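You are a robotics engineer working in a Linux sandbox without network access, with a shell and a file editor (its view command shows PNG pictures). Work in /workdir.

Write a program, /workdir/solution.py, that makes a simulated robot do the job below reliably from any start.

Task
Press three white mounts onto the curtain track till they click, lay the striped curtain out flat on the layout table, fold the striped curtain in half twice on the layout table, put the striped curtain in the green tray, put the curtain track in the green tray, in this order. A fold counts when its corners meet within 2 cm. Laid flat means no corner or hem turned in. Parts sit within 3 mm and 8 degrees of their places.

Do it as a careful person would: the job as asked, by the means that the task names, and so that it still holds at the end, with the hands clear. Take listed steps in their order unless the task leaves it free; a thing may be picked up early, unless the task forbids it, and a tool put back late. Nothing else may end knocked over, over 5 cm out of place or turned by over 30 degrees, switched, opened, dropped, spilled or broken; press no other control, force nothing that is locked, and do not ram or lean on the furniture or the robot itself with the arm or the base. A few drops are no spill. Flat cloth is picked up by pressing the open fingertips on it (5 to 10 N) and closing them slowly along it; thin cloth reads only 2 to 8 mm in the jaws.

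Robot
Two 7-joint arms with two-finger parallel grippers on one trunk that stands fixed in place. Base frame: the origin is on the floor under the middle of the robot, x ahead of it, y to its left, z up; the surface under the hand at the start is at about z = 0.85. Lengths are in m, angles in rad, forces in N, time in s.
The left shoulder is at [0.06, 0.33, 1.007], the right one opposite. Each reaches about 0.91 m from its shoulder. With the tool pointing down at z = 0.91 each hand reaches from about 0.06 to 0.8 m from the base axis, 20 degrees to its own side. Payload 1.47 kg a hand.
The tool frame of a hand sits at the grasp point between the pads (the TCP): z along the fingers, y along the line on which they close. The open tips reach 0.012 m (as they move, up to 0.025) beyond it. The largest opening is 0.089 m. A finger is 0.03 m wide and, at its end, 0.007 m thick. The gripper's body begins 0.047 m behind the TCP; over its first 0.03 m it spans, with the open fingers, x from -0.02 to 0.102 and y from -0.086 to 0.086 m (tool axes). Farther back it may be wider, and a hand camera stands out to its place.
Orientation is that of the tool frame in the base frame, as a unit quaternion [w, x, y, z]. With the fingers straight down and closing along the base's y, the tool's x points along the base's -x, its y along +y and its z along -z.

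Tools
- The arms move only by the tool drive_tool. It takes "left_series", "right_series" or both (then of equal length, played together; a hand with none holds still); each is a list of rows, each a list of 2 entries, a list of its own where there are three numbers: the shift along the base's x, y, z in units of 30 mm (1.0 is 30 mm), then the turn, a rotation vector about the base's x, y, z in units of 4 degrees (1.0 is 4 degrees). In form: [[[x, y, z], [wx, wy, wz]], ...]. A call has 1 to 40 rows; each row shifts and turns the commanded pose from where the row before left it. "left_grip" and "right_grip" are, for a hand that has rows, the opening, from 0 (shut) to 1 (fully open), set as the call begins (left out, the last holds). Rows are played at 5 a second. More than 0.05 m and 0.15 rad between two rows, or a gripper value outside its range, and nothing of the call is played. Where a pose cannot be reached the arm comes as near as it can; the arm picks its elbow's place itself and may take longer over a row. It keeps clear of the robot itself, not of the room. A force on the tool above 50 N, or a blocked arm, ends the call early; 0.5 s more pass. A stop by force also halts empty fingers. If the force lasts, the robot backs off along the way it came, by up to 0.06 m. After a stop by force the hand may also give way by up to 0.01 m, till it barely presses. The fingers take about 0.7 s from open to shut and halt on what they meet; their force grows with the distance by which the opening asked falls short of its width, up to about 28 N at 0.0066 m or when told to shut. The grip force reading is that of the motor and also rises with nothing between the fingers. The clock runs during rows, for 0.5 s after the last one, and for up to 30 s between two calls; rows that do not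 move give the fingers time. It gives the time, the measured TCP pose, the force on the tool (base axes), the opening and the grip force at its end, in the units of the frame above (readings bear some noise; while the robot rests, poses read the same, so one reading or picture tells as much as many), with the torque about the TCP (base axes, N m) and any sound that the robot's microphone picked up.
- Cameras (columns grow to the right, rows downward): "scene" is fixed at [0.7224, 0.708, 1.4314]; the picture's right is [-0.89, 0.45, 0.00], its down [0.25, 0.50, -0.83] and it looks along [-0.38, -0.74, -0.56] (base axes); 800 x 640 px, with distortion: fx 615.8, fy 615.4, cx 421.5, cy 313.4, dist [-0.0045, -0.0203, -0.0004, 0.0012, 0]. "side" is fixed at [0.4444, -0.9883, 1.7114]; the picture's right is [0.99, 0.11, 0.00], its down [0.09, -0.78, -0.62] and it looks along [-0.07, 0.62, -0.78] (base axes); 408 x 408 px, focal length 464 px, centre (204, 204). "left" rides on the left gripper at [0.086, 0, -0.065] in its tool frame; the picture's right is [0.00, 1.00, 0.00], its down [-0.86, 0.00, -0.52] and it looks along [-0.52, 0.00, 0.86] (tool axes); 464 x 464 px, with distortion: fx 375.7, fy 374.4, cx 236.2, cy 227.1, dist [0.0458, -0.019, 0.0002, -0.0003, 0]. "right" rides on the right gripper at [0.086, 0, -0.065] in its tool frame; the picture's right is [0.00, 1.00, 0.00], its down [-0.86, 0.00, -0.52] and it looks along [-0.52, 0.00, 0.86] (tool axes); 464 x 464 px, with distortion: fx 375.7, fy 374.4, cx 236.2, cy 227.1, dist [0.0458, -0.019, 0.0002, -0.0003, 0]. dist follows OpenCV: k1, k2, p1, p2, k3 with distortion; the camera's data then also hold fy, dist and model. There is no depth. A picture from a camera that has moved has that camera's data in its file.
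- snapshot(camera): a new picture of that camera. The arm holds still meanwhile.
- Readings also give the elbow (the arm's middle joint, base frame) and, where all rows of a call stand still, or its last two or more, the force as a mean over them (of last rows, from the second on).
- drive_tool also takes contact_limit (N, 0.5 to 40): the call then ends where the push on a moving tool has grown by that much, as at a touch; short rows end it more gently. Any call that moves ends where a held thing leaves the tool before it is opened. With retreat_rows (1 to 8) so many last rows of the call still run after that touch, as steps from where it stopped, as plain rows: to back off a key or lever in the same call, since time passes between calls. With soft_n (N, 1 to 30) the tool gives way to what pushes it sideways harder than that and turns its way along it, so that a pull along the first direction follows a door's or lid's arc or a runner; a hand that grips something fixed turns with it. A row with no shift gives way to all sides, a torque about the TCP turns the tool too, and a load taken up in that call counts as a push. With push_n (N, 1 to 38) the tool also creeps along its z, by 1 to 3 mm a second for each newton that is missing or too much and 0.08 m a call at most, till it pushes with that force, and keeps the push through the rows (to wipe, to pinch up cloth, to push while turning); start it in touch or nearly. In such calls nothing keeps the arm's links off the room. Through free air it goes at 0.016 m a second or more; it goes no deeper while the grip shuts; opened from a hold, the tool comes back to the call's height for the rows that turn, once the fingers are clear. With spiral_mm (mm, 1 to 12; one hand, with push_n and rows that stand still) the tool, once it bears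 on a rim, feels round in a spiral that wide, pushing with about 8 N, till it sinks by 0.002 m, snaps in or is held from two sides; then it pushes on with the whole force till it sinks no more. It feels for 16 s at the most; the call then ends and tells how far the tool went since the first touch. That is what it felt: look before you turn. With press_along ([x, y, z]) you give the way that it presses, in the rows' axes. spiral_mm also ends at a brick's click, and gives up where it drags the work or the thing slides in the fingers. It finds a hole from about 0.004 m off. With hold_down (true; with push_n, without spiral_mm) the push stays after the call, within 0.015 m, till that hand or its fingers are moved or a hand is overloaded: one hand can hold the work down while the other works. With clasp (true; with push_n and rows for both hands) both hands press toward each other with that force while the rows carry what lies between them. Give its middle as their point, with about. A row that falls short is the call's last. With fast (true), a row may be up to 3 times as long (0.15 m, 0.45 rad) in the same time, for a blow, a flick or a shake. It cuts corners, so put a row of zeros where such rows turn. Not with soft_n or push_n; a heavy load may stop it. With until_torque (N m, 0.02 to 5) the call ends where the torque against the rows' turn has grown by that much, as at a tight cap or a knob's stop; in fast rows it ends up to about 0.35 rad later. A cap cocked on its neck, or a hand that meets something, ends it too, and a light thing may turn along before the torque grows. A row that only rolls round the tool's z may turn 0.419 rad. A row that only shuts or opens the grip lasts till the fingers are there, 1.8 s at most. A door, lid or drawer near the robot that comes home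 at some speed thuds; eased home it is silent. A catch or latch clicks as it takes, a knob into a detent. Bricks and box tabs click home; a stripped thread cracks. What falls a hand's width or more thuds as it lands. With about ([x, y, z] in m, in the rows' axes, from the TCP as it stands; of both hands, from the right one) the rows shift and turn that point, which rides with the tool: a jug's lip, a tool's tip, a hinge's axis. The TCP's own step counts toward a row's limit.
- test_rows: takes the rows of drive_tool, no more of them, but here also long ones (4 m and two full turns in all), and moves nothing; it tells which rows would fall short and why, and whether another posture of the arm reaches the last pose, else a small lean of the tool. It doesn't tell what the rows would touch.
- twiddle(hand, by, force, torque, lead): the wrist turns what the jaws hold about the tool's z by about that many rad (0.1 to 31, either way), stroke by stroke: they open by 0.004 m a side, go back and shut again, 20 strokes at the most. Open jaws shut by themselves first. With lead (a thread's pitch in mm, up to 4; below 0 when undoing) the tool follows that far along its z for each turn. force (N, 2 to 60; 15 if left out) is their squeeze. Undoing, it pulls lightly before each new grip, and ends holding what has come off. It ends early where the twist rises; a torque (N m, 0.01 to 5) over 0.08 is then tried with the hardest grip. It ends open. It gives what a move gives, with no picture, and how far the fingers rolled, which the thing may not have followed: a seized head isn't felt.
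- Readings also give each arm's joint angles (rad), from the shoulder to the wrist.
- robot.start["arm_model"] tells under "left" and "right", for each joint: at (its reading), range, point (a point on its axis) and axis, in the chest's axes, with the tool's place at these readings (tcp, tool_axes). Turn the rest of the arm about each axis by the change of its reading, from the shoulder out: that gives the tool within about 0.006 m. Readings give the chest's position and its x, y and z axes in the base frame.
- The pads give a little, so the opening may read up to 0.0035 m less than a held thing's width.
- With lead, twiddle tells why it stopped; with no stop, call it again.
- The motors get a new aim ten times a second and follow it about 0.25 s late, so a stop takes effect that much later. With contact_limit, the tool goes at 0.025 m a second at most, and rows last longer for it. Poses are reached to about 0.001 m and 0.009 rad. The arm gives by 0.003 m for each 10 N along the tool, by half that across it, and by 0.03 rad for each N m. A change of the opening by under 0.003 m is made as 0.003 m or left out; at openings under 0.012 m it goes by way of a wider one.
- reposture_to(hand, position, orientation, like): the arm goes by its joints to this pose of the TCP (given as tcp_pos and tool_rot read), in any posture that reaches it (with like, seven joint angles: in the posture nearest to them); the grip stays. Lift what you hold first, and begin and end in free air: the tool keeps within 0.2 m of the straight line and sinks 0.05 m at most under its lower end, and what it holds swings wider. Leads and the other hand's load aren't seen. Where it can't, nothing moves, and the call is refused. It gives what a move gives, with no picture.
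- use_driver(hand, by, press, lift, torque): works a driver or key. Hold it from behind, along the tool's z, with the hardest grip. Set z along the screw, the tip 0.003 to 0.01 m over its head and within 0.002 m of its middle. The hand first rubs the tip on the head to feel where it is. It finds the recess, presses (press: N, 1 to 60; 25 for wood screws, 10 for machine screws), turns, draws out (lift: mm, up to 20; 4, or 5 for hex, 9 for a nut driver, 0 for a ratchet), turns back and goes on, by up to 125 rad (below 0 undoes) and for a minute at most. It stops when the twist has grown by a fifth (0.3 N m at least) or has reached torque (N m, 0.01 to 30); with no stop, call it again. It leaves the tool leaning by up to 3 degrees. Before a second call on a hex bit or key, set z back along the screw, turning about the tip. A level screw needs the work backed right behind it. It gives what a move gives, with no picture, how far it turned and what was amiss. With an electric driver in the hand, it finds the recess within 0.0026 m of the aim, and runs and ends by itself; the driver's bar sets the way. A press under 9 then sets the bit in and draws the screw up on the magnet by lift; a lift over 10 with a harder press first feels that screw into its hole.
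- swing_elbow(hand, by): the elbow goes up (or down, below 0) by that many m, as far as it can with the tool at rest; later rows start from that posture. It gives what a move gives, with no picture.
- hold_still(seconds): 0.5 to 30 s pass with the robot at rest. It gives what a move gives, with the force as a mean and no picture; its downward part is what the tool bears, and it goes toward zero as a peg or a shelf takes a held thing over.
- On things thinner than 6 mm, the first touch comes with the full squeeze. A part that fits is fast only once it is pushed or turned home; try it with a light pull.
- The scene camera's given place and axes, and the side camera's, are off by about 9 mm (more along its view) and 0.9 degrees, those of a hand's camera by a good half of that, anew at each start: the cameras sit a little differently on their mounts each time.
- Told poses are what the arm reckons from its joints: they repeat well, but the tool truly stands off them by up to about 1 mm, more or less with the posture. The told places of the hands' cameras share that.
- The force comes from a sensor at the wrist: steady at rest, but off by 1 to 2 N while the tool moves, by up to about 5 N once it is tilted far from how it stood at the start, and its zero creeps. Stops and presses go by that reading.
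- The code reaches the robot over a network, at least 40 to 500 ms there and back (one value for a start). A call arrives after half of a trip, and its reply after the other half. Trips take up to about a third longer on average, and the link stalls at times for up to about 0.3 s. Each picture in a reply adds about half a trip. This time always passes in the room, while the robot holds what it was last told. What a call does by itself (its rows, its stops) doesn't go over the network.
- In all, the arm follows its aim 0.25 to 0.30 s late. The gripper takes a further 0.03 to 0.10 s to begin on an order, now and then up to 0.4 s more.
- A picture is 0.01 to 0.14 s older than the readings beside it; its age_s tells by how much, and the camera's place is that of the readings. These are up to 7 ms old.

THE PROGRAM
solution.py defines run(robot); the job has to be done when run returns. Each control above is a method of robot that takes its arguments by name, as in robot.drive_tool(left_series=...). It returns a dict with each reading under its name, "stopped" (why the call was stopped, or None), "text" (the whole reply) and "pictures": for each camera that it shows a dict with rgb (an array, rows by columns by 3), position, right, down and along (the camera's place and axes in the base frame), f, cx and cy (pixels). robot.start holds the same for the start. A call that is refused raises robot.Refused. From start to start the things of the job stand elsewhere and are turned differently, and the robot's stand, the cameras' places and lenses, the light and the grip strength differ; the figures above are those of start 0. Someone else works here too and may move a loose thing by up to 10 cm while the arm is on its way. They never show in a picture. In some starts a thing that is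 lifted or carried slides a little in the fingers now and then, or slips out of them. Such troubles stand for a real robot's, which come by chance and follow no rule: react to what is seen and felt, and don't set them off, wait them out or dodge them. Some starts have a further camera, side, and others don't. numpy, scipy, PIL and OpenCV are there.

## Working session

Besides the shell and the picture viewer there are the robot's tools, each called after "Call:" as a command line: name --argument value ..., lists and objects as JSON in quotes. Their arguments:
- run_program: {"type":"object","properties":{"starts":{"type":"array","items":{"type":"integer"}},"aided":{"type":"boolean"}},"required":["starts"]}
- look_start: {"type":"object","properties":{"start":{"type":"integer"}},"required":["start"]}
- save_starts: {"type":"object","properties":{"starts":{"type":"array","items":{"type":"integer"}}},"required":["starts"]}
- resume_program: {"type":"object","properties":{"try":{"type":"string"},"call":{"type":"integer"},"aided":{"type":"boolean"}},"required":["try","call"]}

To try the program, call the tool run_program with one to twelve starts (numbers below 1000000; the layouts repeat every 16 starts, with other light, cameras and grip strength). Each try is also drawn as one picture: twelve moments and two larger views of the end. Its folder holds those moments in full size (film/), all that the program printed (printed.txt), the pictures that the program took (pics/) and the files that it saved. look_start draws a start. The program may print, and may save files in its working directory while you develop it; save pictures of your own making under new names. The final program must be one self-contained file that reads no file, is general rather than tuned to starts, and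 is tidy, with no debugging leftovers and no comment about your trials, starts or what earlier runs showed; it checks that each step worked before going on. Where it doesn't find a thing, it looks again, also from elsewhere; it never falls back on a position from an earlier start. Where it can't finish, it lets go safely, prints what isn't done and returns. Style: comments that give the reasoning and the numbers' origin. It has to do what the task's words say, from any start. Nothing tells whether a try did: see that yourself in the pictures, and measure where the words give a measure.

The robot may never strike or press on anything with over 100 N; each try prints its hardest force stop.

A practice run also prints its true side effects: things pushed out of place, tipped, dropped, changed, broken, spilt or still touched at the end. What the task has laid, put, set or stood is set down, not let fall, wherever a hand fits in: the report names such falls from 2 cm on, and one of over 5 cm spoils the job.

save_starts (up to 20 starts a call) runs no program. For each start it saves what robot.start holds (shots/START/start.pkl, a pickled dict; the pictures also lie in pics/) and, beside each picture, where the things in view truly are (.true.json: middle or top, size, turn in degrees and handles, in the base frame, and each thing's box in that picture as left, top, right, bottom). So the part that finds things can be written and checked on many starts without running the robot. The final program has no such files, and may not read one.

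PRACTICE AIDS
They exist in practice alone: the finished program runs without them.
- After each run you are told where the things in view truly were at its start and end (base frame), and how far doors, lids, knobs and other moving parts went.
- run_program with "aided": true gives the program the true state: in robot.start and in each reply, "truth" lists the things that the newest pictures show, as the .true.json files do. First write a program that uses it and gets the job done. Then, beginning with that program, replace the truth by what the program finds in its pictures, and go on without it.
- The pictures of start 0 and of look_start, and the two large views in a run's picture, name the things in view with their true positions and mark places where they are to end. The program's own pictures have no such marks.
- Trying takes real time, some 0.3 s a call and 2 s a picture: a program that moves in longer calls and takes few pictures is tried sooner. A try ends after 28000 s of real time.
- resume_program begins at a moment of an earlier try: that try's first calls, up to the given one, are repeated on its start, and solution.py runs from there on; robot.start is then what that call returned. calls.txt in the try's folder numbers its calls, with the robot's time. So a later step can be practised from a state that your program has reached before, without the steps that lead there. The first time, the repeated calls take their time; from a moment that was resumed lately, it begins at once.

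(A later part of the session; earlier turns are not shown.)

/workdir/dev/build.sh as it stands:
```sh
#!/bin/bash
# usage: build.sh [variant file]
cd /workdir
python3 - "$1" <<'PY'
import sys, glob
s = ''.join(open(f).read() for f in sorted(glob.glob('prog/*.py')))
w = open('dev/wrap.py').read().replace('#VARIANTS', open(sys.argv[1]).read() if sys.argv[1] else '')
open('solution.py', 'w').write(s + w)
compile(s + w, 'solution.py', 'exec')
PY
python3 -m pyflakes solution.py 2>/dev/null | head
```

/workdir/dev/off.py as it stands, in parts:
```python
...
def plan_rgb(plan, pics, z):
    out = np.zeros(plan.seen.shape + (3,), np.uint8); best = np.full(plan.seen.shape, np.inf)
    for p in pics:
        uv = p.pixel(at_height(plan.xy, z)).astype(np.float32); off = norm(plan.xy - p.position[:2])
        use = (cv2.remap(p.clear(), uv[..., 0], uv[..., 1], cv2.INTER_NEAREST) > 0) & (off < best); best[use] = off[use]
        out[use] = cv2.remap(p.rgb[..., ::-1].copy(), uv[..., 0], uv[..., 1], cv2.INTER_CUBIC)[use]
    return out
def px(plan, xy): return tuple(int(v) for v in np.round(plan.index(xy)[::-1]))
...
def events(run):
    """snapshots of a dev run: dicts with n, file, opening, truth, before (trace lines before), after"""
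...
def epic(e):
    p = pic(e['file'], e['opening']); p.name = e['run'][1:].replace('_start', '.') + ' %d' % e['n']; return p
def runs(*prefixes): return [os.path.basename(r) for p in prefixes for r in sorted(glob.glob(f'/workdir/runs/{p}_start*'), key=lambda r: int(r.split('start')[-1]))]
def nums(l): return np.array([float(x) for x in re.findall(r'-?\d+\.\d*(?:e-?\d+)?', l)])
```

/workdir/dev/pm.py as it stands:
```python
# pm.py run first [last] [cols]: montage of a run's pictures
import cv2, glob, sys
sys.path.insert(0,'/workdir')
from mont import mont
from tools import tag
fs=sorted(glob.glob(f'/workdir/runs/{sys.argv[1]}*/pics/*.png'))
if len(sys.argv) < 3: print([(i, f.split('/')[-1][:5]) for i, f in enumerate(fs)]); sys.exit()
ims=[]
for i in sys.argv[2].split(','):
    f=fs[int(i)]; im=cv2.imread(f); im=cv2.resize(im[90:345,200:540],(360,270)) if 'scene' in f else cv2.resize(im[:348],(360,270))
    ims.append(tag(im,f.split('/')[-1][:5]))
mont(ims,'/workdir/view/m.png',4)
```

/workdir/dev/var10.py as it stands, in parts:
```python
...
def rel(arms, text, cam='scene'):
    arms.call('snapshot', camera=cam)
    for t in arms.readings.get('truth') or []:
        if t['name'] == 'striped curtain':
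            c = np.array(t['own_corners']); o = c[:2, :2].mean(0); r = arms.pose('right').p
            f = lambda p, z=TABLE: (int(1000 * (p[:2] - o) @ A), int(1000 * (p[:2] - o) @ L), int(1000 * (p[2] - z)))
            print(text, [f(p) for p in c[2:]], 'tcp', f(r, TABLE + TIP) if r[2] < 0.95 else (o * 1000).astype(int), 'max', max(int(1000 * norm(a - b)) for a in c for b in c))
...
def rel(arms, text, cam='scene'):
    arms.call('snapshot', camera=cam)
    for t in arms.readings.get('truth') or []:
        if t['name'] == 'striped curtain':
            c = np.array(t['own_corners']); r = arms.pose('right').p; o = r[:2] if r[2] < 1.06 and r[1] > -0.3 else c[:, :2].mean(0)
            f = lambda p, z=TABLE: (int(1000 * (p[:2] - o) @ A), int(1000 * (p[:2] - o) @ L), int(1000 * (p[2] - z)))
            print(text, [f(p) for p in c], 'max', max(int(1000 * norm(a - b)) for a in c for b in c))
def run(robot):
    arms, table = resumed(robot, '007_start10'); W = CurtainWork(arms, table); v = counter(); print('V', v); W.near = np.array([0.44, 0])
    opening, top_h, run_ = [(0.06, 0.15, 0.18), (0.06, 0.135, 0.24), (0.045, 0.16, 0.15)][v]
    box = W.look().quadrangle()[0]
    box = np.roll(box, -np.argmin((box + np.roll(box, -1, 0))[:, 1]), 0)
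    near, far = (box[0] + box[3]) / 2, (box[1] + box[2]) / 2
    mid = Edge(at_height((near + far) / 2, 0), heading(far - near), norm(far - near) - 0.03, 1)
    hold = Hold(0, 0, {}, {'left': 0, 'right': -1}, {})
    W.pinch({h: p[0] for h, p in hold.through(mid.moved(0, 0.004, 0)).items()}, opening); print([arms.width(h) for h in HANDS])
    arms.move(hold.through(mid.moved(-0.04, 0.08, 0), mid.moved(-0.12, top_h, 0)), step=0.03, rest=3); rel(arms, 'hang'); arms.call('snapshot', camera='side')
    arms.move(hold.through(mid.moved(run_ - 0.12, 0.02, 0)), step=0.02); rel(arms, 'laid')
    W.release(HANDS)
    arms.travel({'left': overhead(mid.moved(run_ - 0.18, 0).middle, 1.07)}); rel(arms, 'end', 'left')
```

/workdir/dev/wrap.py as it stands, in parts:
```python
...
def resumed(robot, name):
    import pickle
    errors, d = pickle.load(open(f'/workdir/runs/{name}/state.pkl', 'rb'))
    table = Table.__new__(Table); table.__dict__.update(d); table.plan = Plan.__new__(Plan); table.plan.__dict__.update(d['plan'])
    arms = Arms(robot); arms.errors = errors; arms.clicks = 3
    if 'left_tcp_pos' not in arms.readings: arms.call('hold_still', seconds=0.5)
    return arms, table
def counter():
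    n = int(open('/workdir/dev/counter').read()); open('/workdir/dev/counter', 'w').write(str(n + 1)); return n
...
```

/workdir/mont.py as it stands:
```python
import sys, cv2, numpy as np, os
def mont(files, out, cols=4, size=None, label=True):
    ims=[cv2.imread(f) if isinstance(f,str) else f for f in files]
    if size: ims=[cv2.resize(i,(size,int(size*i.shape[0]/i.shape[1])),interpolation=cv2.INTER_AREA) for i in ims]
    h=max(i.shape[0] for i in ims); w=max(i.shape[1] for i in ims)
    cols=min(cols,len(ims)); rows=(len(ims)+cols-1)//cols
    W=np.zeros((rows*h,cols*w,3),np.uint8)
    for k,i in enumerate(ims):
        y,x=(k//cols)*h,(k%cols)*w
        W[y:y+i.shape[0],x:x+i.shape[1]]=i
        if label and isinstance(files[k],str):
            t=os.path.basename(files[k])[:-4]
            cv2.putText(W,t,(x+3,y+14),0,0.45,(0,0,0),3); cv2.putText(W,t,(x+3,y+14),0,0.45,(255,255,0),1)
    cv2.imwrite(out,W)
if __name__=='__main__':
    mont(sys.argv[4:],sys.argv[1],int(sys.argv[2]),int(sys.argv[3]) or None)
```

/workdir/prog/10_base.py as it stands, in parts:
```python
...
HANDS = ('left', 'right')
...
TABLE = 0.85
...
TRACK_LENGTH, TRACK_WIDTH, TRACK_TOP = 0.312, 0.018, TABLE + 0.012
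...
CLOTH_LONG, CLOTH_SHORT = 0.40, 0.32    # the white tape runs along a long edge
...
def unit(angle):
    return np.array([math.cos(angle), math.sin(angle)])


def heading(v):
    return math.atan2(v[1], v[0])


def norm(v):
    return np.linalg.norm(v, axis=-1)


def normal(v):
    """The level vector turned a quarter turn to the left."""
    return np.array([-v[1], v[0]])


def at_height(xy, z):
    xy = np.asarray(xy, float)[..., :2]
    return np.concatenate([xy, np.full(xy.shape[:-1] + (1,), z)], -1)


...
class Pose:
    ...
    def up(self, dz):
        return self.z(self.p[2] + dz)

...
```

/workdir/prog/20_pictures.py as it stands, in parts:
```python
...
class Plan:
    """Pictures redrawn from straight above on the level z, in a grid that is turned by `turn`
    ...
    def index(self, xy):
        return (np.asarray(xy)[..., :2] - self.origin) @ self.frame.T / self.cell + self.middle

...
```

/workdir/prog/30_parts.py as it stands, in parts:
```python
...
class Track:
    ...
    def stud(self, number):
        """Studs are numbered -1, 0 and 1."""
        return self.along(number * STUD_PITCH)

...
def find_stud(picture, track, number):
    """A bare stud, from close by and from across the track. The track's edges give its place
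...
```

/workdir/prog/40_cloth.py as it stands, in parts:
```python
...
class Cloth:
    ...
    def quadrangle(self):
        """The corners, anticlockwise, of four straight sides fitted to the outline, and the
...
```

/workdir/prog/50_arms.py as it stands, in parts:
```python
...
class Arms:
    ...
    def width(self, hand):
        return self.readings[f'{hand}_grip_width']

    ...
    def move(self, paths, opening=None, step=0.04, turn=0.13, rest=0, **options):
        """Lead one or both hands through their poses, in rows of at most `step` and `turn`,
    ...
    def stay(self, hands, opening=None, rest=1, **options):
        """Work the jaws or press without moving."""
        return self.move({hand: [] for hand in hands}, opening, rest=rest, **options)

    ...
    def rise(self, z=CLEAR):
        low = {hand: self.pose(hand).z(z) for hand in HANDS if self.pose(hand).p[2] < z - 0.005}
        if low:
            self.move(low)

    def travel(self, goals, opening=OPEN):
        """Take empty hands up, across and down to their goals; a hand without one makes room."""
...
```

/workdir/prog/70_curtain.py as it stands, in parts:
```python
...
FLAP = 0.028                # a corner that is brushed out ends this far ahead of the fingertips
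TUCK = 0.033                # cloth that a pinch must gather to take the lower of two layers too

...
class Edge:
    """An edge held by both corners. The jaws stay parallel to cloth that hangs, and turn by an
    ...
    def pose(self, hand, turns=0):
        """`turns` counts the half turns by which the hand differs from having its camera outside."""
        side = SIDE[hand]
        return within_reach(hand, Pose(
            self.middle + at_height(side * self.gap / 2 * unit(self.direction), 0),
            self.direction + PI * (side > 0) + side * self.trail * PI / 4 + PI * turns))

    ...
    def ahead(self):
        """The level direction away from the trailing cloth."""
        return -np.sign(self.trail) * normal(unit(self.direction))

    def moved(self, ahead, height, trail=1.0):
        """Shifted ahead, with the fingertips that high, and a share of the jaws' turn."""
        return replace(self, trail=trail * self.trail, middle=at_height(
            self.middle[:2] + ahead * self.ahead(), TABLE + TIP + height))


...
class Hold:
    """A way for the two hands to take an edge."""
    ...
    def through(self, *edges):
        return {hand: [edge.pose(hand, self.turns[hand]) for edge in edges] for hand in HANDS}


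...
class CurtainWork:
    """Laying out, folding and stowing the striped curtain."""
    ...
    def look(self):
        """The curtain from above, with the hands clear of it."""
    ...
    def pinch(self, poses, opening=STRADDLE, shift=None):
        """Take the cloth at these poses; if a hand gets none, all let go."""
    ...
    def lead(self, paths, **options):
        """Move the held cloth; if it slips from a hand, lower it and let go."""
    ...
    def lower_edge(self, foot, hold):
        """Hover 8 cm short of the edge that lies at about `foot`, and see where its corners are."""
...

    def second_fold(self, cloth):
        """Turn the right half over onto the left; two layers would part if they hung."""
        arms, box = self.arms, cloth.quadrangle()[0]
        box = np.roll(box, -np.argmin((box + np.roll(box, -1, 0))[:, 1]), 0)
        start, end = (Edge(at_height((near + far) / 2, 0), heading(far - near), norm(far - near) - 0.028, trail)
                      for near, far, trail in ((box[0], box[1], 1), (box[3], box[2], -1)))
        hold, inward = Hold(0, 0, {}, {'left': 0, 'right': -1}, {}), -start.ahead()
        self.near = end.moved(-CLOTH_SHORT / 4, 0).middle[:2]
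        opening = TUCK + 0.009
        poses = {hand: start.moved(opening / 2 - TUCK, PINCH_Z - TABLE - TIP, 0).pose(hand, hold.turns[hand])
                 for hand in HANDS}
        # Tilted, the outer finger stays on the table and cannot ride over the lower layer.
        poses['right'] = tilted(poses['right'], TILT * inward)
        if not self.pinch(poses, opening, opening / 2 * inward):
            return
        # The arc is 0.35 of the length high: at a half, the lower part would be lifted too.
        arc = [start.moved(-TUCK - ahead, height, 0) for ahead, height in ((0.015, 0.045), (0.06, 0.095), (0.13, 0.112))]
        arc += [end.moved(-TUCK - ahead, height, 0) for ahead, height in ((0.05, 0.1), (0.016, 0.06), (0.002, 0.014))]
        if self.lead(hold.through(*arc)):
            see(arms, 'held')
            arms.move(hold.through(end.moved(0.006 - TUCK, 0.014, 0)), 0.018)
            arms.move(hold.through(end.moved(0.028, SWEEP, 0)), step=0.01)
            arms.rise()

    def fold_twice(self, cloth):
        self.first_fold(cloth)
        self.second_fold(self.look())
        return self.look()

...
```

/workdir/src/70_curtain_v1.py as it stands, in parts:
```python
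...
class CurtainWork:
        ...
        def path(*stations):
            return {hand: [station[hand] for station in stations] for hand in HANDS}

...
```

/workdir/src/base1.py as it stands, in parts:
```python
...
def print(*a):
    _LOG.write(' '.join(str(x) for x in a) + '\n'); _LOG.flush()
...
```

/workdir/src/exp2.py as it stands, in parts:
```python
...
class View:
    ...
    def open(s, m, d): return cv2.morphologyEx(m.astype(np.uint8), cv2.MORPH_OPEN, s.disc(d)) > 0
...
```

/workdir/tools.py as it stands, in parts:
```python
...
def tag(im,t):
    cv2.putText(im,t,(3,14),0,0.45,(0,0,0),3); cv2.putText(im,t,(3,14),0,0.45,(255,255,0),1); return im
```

View /workdir/view/m.png

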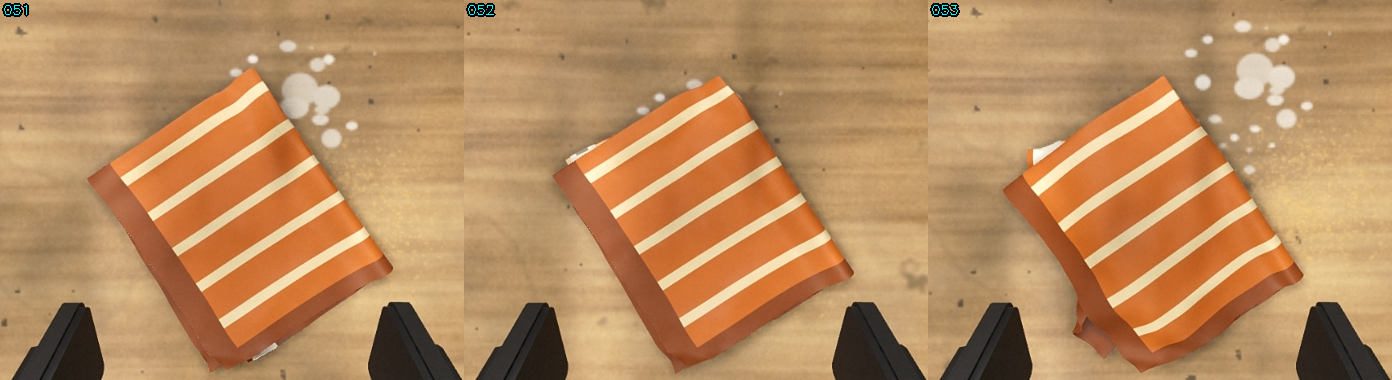

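```bash
cd /workdir && python3 - <<'EOF'
s=open('dev/var10.py').read()
s=s[:s.index('def run(robot)')]+'''
def gath(arms):
    c = [np.array(t['own_corners']) for t in PROXY.truth if t['name'] == 'striped curtain'][0][:, :2] @ A
    return f"{1000 * (c[0] - c[3]):.0f}/{1000 * (c[1] - c[2]):.0f}"
def run(robot):
    arms, table = resumed(robot, '007_start10'); W = CurtainWork(arms, table); v = counter(); print('V', v); W.near = np.array([0.44, 0])
    opening, force, n, inset = [(0.06, 7, 4, 0.015), (0.06, 15, 8, 0.015), (0.06, 3, 4, 0.015), (0.06, 7, 4, 0.003), (0.085, 7, 6, 0.015)][v]
    box = W.look().quadrangle()[0]
    box = np.roll(box, -np.argmin((box + np.roll(box, -1, 0))[:, 1]), 0)
    near, far = (box[0] + box[3]) / 2, (box[1] + box[2]) / 2
    mid = Edge(at_height((near + far) / 2, 0), heading(far - near), norm(far - near) - 2 * inset, 1)
    hold = Hold(0, 0, {}, {'left': 0, 'right': -1}, {})
    arms.travel({h: p[0] for h, p in hold.through(mid.moved(0, 0.06, 0)).items()}, opening)
    arms.move(hold.through(mid.moved(0, 0.001 if opening < 0.07 else -0.004, 0)), step=0.03)
    arms.stay(HANDS, rest=4, push_n=force); out = [gath(arms)]
    for g in np.linspace(opening, 0, n + 1)[1:]:
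        arms.stay(HANDS, g, rest=2, push_n=force); out.append(gath(arms) + ' z%.1f' % (1000 * (arms.pose('right').p[2] - TABLE)))
    arms.stay(HANDS, rest=4); out.append('wait ' + gath(arms) + ' gf%.0f' % arms.readings['right_grip_force'])
    arms.move({h: arms.pose(h).up(0.01) for h in HANDS}, rest=3); out.append('up ' + gath(arms))
    print(out, [arms.width(h) for h in HANDS])
    arms.move(hold.through(mid.moved(-0.04, 0.08, 0), mid.moved(-0.12, 0.17, 0)), step=0.03, rest=3); rel(arms, 'hang')
'''
open('dev/var11.py','w').write(s)
EOF
echo 0 > dev/counter; dev/build.sh dev/var11.py
```

```text
(no output)
```

Call:
resume_program --try "047_start10" --call 166 --aided true

```text
start 10: the program ran to its end; ended at 259 s after 14 calls; force stops 0; side effects: kit curtain is still touched; picture: runs/054_start10/film.png
truly, at the start (base frame, m): curtain track middle [0.658, -0.145, 0.86], turned -166.0 degrees; track mount middle [0.698, 0.057, 0.861], turned -150.0 degrees; track mount middle [0.616, 0.248, 0.861], turned 143.0 degrees; track mount middle [0.574, -0.012, 0.861], turned -86.0 degrees; striped curtain middle [0.457, 0.256, 0.868], its own corners [[0.441, 0.374, 0.851], [0.349, 0.249, 0.851], [0.572, 0.192, 0.851], [0.522, 0.348, 0.851]], 26% lying open; layout table top [0.54, -0.1, 0.85], turned -90.0 degrees; green tray top [0.485, -0.48, 0.854], turned -90.0 degrees
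truly, at the end (base frame, m): curtain track middle [0.74, -0.405, 0.86], turned -90.0 degrees; track mount middle [0.739, -0.29, 0.873], turned -120.0 degrees; track mount middle [0.74, -0.52, 0.873], turned 159.0 degrees; track mount middle [0.74, -0.405, 0.873], turned 64.0 degrees; striped curtain middle [0.372, 0.096, 0.955], its own corners [[0.282, 0.052, 0.881], [0.286, 0.056, 0.887], [0.305, 0.045, 0.884], [0.299, 0.035, 0.865]], 8% lying open; layout table top [0.54, -0.1, 0.85], turned -90.0 degrees; green tray top [0.485, -0.48, 0.854], turned -90.0 degrees
V 0
['329/322', '318/310 z26.0', '305/295 z27.3', '294/279 z27.6', '289/269 z27.0', 'wait 289/269 gf3', 'up 289/268'] [0.0032, 0.0036]
hang [(20, -14, 32), (20, -9, 37), (0, 1, 34), (-3, -10, 15)] max 32
```

Call:
resume_program --try "047_start10" --call 166 --aided true

```text
start 10: the program ran to its end; ended at 265 s after 18 calls; force stops 0; side effects: kit curtain is still touched; picture: runs/055_start10/film.png
truly, at the start (base frame, m): curtain track middle [0.658, -0.145, 0.86], turned -166.0 degrees; track mount middle [0.698, 0.057, 0.861], turned -150.0 degrees; track mount middle [0.616, 0.248, 0.861], turned 143.0 degrees; track mount middle [0.574, -0.012, 0.861], turned -86.0 degrees; striped curtain middle [0.457, 0.256, 0.868], its own corners [[0.441, 0.374, 0.851], [0.349, 0.249, 0.851], [0.572, 0.192, 0.851], [0.522, 0.348, 0.851]], 26% lying open; layout table top [0.54, -0.1, 0.85], turned -90.0 degrees; green tray top [0.485, -0.48, 0.854], turned -90.0 degrees
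truly, at the end (base frame, m): curtain track middle [0.74, -0.405, 0.86], turned -90.0 degrees; track mount middle [0.739, -0.29, 0.873], turned -120.0 degrees; track mount middle [0.74, -0.52, 0.873], turned 159.0 degrees; track mount middle [0.74, -0.405, 0.873], turned 64.0 degrees; striped curtain middle [0.373, 0.098, 0.954], its own corners [[0.286, 0.061, 0.867], [0.282, 0.058, 0.886], [0.3, 0.049, 0.886], [0.299, 0.048, 0.865]], 7% lying open; layout table top [0.54, -0.1, 0.85], turned -90.0 degrees; green tray top [0.485, -0.48, 0.854], turned -90.0 degrees
V 1
['330/323', '323/315 z24.3', '312/303 z25.1', '307/298 z26.2', '300/291 z27.1', '297/288 z27.5', '292/280 z27.5', '293/275 z27.4', '292/271 z27.0', 'wait 292/271 gf13', 'up 295/271'] [0.0029, 0.0032]
hang [(21, -7, 17), (20, -12, 36), (3, -1, 36), (4, -3, 15)] max 27
```

Call:
resume_program --try "047_start10" --call 166 --aided true

```text
start 10: the program ran to its end; ended at 260 s after 14 calls; force stops 0; side effects: kit curtain is still touched; picture: runs/056_start10/film.png
truly, at the start (base frame, m): curtain track middle [0.658, -0.145, 0.86], turned -166.0 degrees; track mount middle [0.698, 0.057, 0.861], turned -150.0 degrees; track mount middle [0.616, 0.248, 0.861], turned 143.0 degrees; track mount middle [0.574, -0.012, 0.861], turned -86.0 degrees; striped curtain middle [0.457, 0.256, 0.868], its own corners [[0.441, 0.374, 0.851], [0.349, 0.249, 0.851], [0.572, 0.192, 0.851], [0.522, 0.348, 0.851]], 26% lying open; layout table top [0.54, -0.1, 0.85], turned -90.0 degrees; green tray top [0.485, -0.48, 0.854], turned -90.0 degrees
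truly, at the end (base frame, m): curtain track middle [0.74, -0.405, 0.86], turned -90.0 degrees; track mount middle [0.739, -0.29, 0.873], turned -120.0 degrees; track mount middle [0.74, -0.52, 0.873], turned 159.0 degrees; track mount middle [0.74, -0.405, 0.873], turned 64.0 degrees; striped curtain middle [0.374, 0.097, 0.955], its own corners [[0.296, 0.061, 0.866], [0.286, 0.056, 0.885], [0.303, 0.047, 0.884], [0.3, 0.044, 0.863]], 8% lying open; layout table top [0.54, -0.1, 0.85], turned -90.0 degrees; green tray top [0.485, -0.48, 0.854], turned -90.0 degrees
V 2
['330/324', '320/312 z25.8', '305/296 z27.3', '297/282 z27.7', '295/270 z27.2', 'wait 295/270 gf27', 'up 296/270'] [0.0023, 0.0029]
hang [(14, 1, 16), (16, -8, 35), (0, 0, 34), (-1, -5, 13)] max 28
```

Call:
resume_program --try "047_start10" --call 166 --aided true

```text
start 10: the program ran to its end; ended at 259 s after 14 calls; force stops 0; side effects: kit curtain is still touched; picture: runs/057_start10/film.png
truly, at the start (base frame, m): curtain track middle [0.658, -0.145, 0.86], turned -166.0 degrees; track mount middle [0.698, 0.057, 0.861], turned -150.0 degrees; track mount middle [0.616, 0.248, 0.861], turned 143.0 degrees; track mount middle [0.574, -0.012, 0.861], turned -86.0 degrees; striped curtain middle [0.457, 0.256, 0.868], its own corners [[0.441, 0.374, 0.851], [0.349, 0.249, 0.851], [0.572, 0.192, 0.851], [0.522, 0.348, 0.851]], 26% lying open; layout table top [0.54, -0.1, 0.85], turned -90.0 degrees; green tray top [0.485, -0.48, 0.854], turned -90.0 degrees
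truly, at the end (base frame, m): curtain track middle [0.74, -0.405, 0.86], turned -90.0 degrees; track mount middle [0.739, -0.29, 0.873], turned -120.0 degrees; track mount middle [0.74, -0.52, 0.873], turned 159.0 degrees; track mount middle [0.74, -0.405, 0.873], turned 64.0 degrees; striped curtain middle [0.37, 0.092, 0.952], its own corners [[0.272, 0.05, 0.881], [0.284, 0.057, 0.886], [0.291, 0.043, 0.885], [0.299, 0.034, 0.866]], 7% lying open; layout table top [0.54, -0.1, 0.85], turned -90.0 degrees; green tray top [0.485, -0.48, 0.854], turned -90.0 degrees
V 3
['330/324', '320/311 z25.7', '305/295 z27.2', '296/282 z27.5', '288/270 z27.1', 'wait 288/270 gf4', 'up 288/270'] [0.0032, 0.0029]
hang [(26, -11, 32), (22, 1, 36), (5, -1, 35), (-6, 0, 16)] max 37
```

```bash
cd /workdir && python3 dev/ls.py 048_start10 4 16 -a -c | cut -c1-200; python3 dev/pm.py 048_start10 | tail -c 200
```

```text
 [4 drive l2 r2 {} t=242] | l [.5982 -.08 .9455] F[.4 .2 -.3] w.0549 gf0.0 | r [.4547 -.174 .9453] F[-.3 -.3 .2] w.0549 gf0.0
 [5 drive l3 r3 {} t=243] | l [.599 -.0812 .8794] F[.3 .3 .0] w.0549 gf0.1 | r [.4553 -.1726 .8788] F[-.2 -.4 .2] w.0549 gf0.1
    T curtain [[.271 .069 .854] [.274 .076 .853] [.464 -.184 .852] [.462 -.198 .857]] top .868 open .49
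 [6 drive l2 r2 {push_n: 7} t=244] | l [.599 -.0811 .8738] F[.1 .3 .7] w.0549 gf0.6 | r [.4562 -.1727 .8745] F[.2 -.4 1.1] w.0549 gf0.1
    T curtain [[.273 .069 .854] [.276 .075 .853] [.462 -.187 .864] [.462 -.198 .856]] top .883 open .49
 [7 drive l1 r1 {push_n: 7 g: .46 g: .46} t=246] | l [.5951 -.0757 .8754] F[.6 -.6 3.0] w.0408 gf0.0 | r [.453 -.1662 .8757] F[-1.3 -.6 7.7] w.0412 gf0.8
    T curtain [[.279 .071 .854] [.283 .077 .853] [.461 -.183 .868] [.454 -.186 .857]] top .878 open .48
 [8 drive l1 r1 {push_n: 7 g: .31 g: .31} t=247] | l [.5917 -.0702 .8766] F[.6 -.1 5.5] w.0268 gf0.3 | r [.4497 -.1604 .8768] F[-1.4 -.1 9.5] w.0272 gf1.1
    T curtain [[.279 .071 .854] [.283 .077 .853] [.448 -.172 .878] [.448 -.174 .856]] top .881 open .46
 [9 drive l1 r1 {push_n: 7 g: .15 g: .15} t=248] | l [.5886 -.0649 .8762] F[.6 -.2 5.4] w.0133 gf0.1 | r [.446 -.1549 .8769] F[.1 -.4 6.9] w.0137 gf0.3
    T curtain [[.279 .071 .854] [.283 .077 .853] [.441 -.164 .874] [.443 -.161 .866]] top .89 open .44
 [10 drive l1 r1 {push_n: 7 g: .0 g: .0} t=250] | l [.5842 -.0596 .8762] F[.6 -1.0 6.0] w.0036 gf2.6 | r [.4428 -.1494 .8771] F[1.1 -1.3 6.9] w.0029 gf12.8
    T curtain [[.279 .071 .854] [.283 .077 .853] [.444 -.148 .875] [.438 -.152 .866]] top .891 open .43
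 [11 drive l3 r3 {} t=251] | l [.5842 -.0584 .879] F[.1 -.2 .3] w.0023 gf27.9 | r [.441 -.1496 .8805] F[-.2 -.3 .2] w.0029 gf12.7
    T curtain [[.279 .071 .854] [.283 .077 .853] [.442 -.149 .879] [.436 -.152 .87]] top .891 open .43
 [12 drive l15 r15 {} t=255] | l [.4467 .146 .8891] F[-2.0 -1.4 .0] w.0023 gf28.5 | r [.3007 .0453 .8904] F[2.2 1.2 .5] w.0029 gf12.9
    T curtain [[.28 .071 .855] [.283 .078 .855] [.301 .046 .889] [.296 .043 .88]] top .899 open .24
 [13 snaps {camera: scene} t=255]
 [14 drive l1 r1 {g: .2 g: .2} t=256] | l [.4433 .1532 .8889] F[.4 .2 .0] w.0175 gf0.0 | r [.2966 .0498 .8879] F[-.1 -.7 .4] w.0179 gf0.0
    T curtain [[.28 .071 .855] [.283 .078 .855] [.302 .045 .886] [.299 .05 .879]] top .894 open .24
 [15 drive l7 r7 {} t=258] | l [.4035 .2085 .888] F[.3 .1 -.1] w.0175 gf0.2 | r [.2569 .1068 .8892] F[-.2 -.6 .1] w.0179 gf0.1
    T curtain [[.279 .072 .851] [.281 .078 .851] [.261 .088 .86] [.267 .08 .855]] top .869 open .28
 [16 drive l2 r2 {} t=259]
[(0, '198_s'), (1, '200_l'), (2, '212_s'), (3, '217_l')]
```

```bash
cd /workdir && python3 - <<'EOF'
s=open('prog/70_curtain.py').read()
a=s.index('    def second_fold'); b=s.index('    def fold_twice')
s=s[:a]+'''    def second_fold(self, cloth):
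        """Turn the right half over onto the left; two layers would part if they hung."""
        arms, box = self.arms, cloth.quadrangle()[0]
        box = np.roll(box, -np.argmin((box + np.roll(box, -1, 0))[:, 1]), 0)
        start, foot = (Edge(at_height((near + far) / 2, 0), heading(far - near), norm(box[1] - box[0]) - 0.028, trail)
                       for near, far, trail in ((box[0], box[1], 1), (box[3], box[2], -1)))
        self.near = foot.moved(-CLOTH_SHORT / 4, 0).middle[:2]
        hold = Hold(0, 0, {}, {'left': 0, 'right': -1}, {})

        def inside(edge, *steps):
            return {hand: hold.through(*(edge.moved(ahead - TUCK[hand], height, 0) for ahead, height in steps))[hand]
                    for hand in HANDS}

        poses = {hand: path[0] for hand, path in inside(start, (0.026, 0.004)).items()}
        # The arc is 0.35 of the length high: at a half, the lower part would be lifted too.
        if not (self.pinch(poses, 0.052, -0.026 * start.ahead())
                and self.lead(inside(start, (-0.015, 0.045), (-0.055, 0.09), (-0.12, 0.108)))):
            return
        end = self.lower_edge(foot, hold)
        if end and self.lead(inside(end, (-0.016, 0.06), (0, 0.014))):
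            arms.move(inside(end, (0.008, 0.014)), 0.018)
            arms.move(inside(end, (TUCK['right'] + 0.028, 0.014)), step=0.01)
            arms.rise()

'''+s[b:]
s=s.replace("TUCK = 0.033                # cloth that a pinch must gather to take the lower of two layers too","TUCK = {'left': 0.028, 'right': 0.043}      # cloth that a pinch must gather to take the lower of two layers too")
open('prog/70_curtain.py','w').write(s)
EOF
cat dev/t12.py; cat mont.py; cat dev/t10.py
```

```text
from off import *
ims = []
for run in runs('007'):
    done = []
    for e in events(run):
        p = None
        for c, y, t in e['mounts']:
            if t > 30 and c[2] < 0.866:
                p = p or epic(e); u, v = p.pixel(c); d = norm(p.position - c)
                if 25 < u < 440 and 25 < v < 440 and p.clear()[int(v), int(u)] and sum(norm(c - q) < 0.01 and abs(d - dd) < 0.1 for q, dd in done) < 1:
                    done.append((c, d)); s = int(375 * 0.1 / d)
                    ims.append(tag(cv2.resize(cv2.getRectSubPix(p.rgb[..., ::-1].copy(), (s, s), (u, v)), (200, 200), interpolation=cv2.INTER_CUBIC), p.name + ' t%d' % t))
print(len(ims)); mont(ims[:24], '/workdir/view/m.png', 8)
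import sys, cv2, numpy as np, os
def mont(files, out, cols=4, size=None, label=True):
    ims=[cv2.imread(f) if isinstance(f,str) else f for f in files]
    if size: ims=[cv2.resize(i,(size,int(size*i.shape[0]/i.shape[1])),interpolation=cv2.INTER_AREA) for i in ims]
    h=max(i.shape[0] for i in ims); w=max(i.shape[1] for i in ims)
    cols=min(cols,len(ims)); rows=(len(ims)+cols-1)//cols
    W=np.zeros((rows*h,cols*w,3),np.uint8)
    for k,i in enumerate(ims):
        y,x=(k//cols)*h,(k%cols)*w
        W[y:y+i.shape[0],x:x+i.shape[1]]=i
        if label and isinstance(files[k],str):
            t=os.path.basename(files[k])[:-4]
            cv2.putText(W,t,(x+3,y+14),0,0.45,(0,0,0),3); cv2.putText(W,t,(x+3,y+14),0,0.45,(255,255,0),1)
    cv2.imwrite(out,W)
if __name__=='__main__':
    mont(sys.argv[4:],sys.argv[1],int(sys.argv[2]),int(sys.argv[3]) or None)
from off import *
ims = []; k = 0
for run in runs('007'):
    for e in events(run):
        st = [l for l in e['after'] if l.startswith('> find_stud')]
        if not st: continue
        p = epic(e); v = nums(st[0]); tr = Track(v[:2], v[2]); num = int(st[0].split()[-1])
        T = Track(e['track'][0][:2], e['track'][1]); ts = min((T.stud(k) for k in (-1, 0, 1)), key=lambda s: norm(s - tr.stud(num)))
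        tm = max(e['mounts'], key=lambda m: m[0][2])[0]
        s = find_stud(p, tr, num); d = find_held_mount(p, 0.007)
        es = None if s is None else ((s - ts) * 1000).round(1); ed = None if d is None else ((d - tm[:2]) * 1000).round(1)
        bad = s is None or d is None or norm(es) > 2.5 or norm(ed) > 2.5
        print(p.name, 'stud', es, 'dot', ed, 'tcp', ((p.tool.p - tm) * 1000).round(1), '*' if bad else '')
        if bad:
            im = p.rgb[..., ::-1].copy()
            for xy, z, c in ((s, TRACK_TOP, (0, 0, 255)), (d, p.tool.p[2] - 0.007, (0, 255, 0))):
                if xy is not None: cv2.drawMarker(im, tuple(p.pixel(at_height(xy, z)).round().astype(int).tolist()), c, 0, 7)
            ims.append(tag(im[130:464, 90:380].copy(), p.name))
mont(ims[:15], '/workdir/view/m.png', 5)
```

```bash
cd /workdir/dev && python3 t12.py
```

```text
13
```

View /workdir/view/m.png

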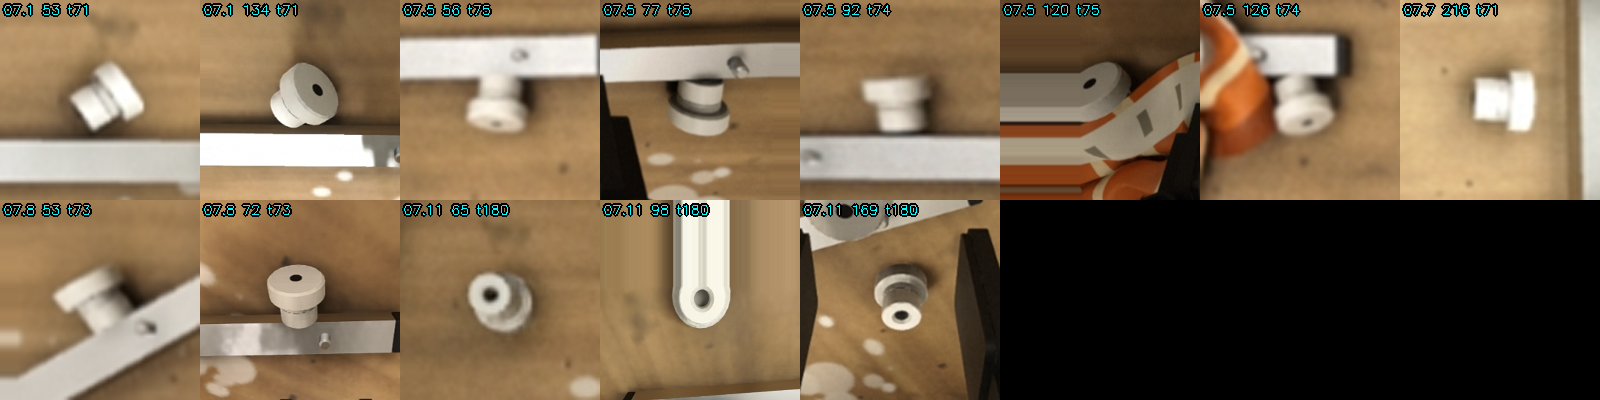

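```bash
cd /workdir && for r in 0 1 2 3 4 5 6 7 8 9 10 11; do echo -n "$r: "; grep -c "left the tool" runs/007_start$r/log.txt | tr '\n' ' '; grep "left the tool" runs/007_start$r/log.txt | cut -c1-5 | tr '\n' ' '; echo; done; python3 dev/ls.py 007_start1 40 53 -a -m | cut -c1-210 | tail -22; python3 dev/ls.py 007_start11 52 64 -a -m | cut -c1-210 | tail -18
```

```text
0: 0 
1: 2 [37 d [50 d 
2: 0 
3: 0 
4: 0 
5: 0 
6: 0 
7: 1 [95 d 
8: 0 
9: 0 
10: 0 
11: 1 [21 d 
 [40 snaps {camera: left} t=56]
 [41 snaps {camera: right} t=56]
41 < scene [ .5617 -.0016] 1.5717 loose [[.6968 .1969] [.6285 .2626] [.6021 .1576]] bare [-1 0 1] edge .2040
41 > fit_one
 [42 drive l6 r6 {fast: True g: .47 g: .47} t=61]
 [43 drive l2 {} t=63] | l [.6276 .2618 .9342] F[.2 -.1 .0] w.0416 gf0.0
 [44 snaps {camera: left} t=63]
44 > take left [.6285 .2627 .879 ] yaw=3.1415 .026
 [45 drive l2 {} t=64] | l [.6289 .2623 .913] F[.1 .0 .0] w.0416 gf0.1
 [46 drive l2 {} t=66] | l [.6283 .2629 .9148] F[.3 .2 -.1] w.0416 gf0.0
 [47 drive l1 {contact_limit: 6 g: .47} t=68] | l [.628 .2624 .8785] F[.1 .1 -.1] w.0416 gf0.1
 [48 drive l1 {g: .0} t=69] | l [.6281 .2624 .8789] F[.1 .0 .1] w.0252 gf28.0
48 > seat left [.6281 .2624 .8789] yaw=3.1455 [-.002 .002]
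 [49 snaps {camera: left} t=69]
49 < find_held_mount [.6281 .2618]
 [50 drive l16 {} t=73] STOP l the held thing left the tool; the commanded pose is now the | l [.5656 -.0018 .9198] F[.4 .5 -.1] w.0 gf21.1 
    T track [.56 -.001 .86]; [.696 .197 .861]; [.602 .158 .861]; [.588 .046 .861] y-137.0 t71;
50 < seat False
 [51 drive l2 {} t=74] | l [.5656 -.0016 .9646] F[.4 .2 -.4] w.0 gf22.0
 [52 drive l7 r7 {fast: True g: 1.0 g: 1.0} t=76]
 [53 snaps {camera: left} t=76]
 [53 drive r2 {} t=63] | r [.6486 -.0123 .915] F[.2 -.1 -.1] w.0252 gf27.8
53 > press right [.6518 .001  .8909] yaw=-1.8345 
 [54 drive r1 {contact_limit: 4} t=64] | r [.6491 -.0106 .9118] F[.2 -.2 .0] w.0252 gf27.7
    T track [.54 .03 .86]; [.614 .13 .861]; [.649 -.012 .894]; [.663 .184 .861];
 [55 drive r1 {push_n: 25 spiral_mm: 4} t=82] the right tool went since the first touch: [.0004 -.0007 -.0003] | r [.6497 -.0109 .8905] F[.7 2.2 6.3] w.0252 gf27.6
    T track [.541 .029 .86] y-15.0 t1; [.614 .13 .861]; [.65 -.012 .873] y19.0 t1; [.663 .184 .861];
 [56 drive r6 {} t=84] | r [.6508 -.0081 .8907] F[-.8 -5.9 20.0] w.0252 gf27.6
 [57 drive r1 {} t=84] | r [.6508 -.0079 .8907] F[-.1 -6.9 19.8] w.0252 gf27.9
    T track [.541 .031 .86]; [.614 .13 .861]; [.65 -.009 .873]; [.663 .184 .861];
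 [58 drive r5 {push_n: 35} t=86] | r [.651 -.0064 .8871] F[-3.9 -9.2 33.5] w.0252 gf27.5
58 PRESSRESULT 3 0
 [59 snaps {camera: right} t=86]
 [60 drive r1 {g: .47} t=88] | r [.6512 -.0063 .8867] F[.3 -.3 .2] w.0422 gf0.2
    T track [.546 .03 .86]; [.614 .13 .861]; [.638 -.065 .861] y-77.0 t180; [.663 .184 .861];
 [61 drive r2 {} t=89] | r [.6512 -.0063 .8868] F[.3 -.3 .1] w.0422 gf0.1
 [62 drive r2 {} t=90] | r [.6509 -.0072 .8888] F[.1 -.1 -.2] w.0422 gf0.0
 [63 drive l8 r8 {fast: True g: 1.0 g: 1.0} t=92]
 [64 snaps {camera: left} t=92]
```

```bash
cd /workdir/dev && cat > t10.py <<'EOF'
from off import *
ims = []; E = []
for run in runs(*(sys.argv[1:] or ['007'])):
    for e in events(run):
        st = [l for l in e['after'] if l.startswith('> find_stud')]
        if not st or e['track'] is None: continue
        p = epic(e); v = nums(st[0]); tr = Track(v[:2], v[2]); num = int(st[0].split()[-1])
        T = Track(e['track'][0][:2], e['track'][1]); ts = min((T.stud(k) for k in (-1, 0, 1)), key=lambda s: norm(s - tr.stud(num)))
        s = find_stud(p, tr, num); F = np.array([unit(tr.angle), normal(unit(tr.angle))])
        es = None if s is None else (F @ (s - ts) * 1000).round(1); prior = (F @ (tr.stud(num) - ts) * 1000).round(1)
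        bad = s is None or norm(es) > 2.2
        E.append(f"{prior[0]:.0f}>{'None' if es is None else es.tolist()}")
        if bad or len(ims) < 0:
            print(p.name, 'stud', es, 'prior', prior)
        if bad or len(E) % 6 == 0:
            pl = Plan([p], TRACK_TOP, 0.00025, ts, (0.03, 0.022), tr.angle); im = plan_rgb(pl, [p], TRACK_TOP)
            if s is not None: cv2.drawMarker(im, px(pl, s), (0, 0, 255), 0, 7)
            ims.append(tag(im, p.name))
print(' '.join(E)); mont(ims[:16], '/workdir/view/m.png', 8)
EOF
python3 t10.py
```

```text
07.0 101 stud [ 1.6 -3.2] prior [ 1.7 -2.7]
07.1 134 stud [ 3.  -0.3] prior [-0.9 -2.1]
07.5 41 stud [4.4 1.6] prior [-0.7 -1.2]
07.6 38 stud [ 4.7 -0.2] prior [-0.4 -1.4]
07.7 117 stud None prior [0.5 0.2]
07.7 146 stud None prior [0.4 0.2]
07.7 174 stud None prior [ 0.7 -0. ]
07.7 201 stud [ 9.5 -0.4] prior [1.8 0. ]
07.8 38 stud [ 4.5 -1.2] prior [-0.2 -0. ]
1>[-0.6, -0.1] -1>[-1.0, 1.0] -1>[-0.4, -1.4] 2>[1.6, -3.2] -1>[-1.1, -0.2] -1>[-0.8, -0.2] -1>[3.0, -0.3] 0>[-1.2, 0.6] 0>[-0.1, 0.9] 0>[-0.6, -0.2] -1>[-0.9, -0.4] 0>[-0.2, 0.3] -1>[4.4, 1.6] -1>[-0.2, 0.4] -0>[-0.7, 0.5] -0>[4.7, -0.2] -1>[-0.3, 0.9] -1>[-0.1, 0.8] 1>[-1.0, -0.9] 0>[-0.3, -0.9] 0>None 0>None 1>None 2>[9.5, -0.4] -0>[4.5, -1.2] -0>[1.1, -1.9] -0>[0.5, -0.8] 0>[-0.1, 1.0] -0>[0.2, 0.6] 1>[1.1, 0.3] -1>[0.2, -0.5] -1>[-0.2, -0.2] -1>[-0.1, 0.5] 0>[-0.9, -0.4] 0>[0.3, 1.2] -0>[0.4, 0.7]
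```

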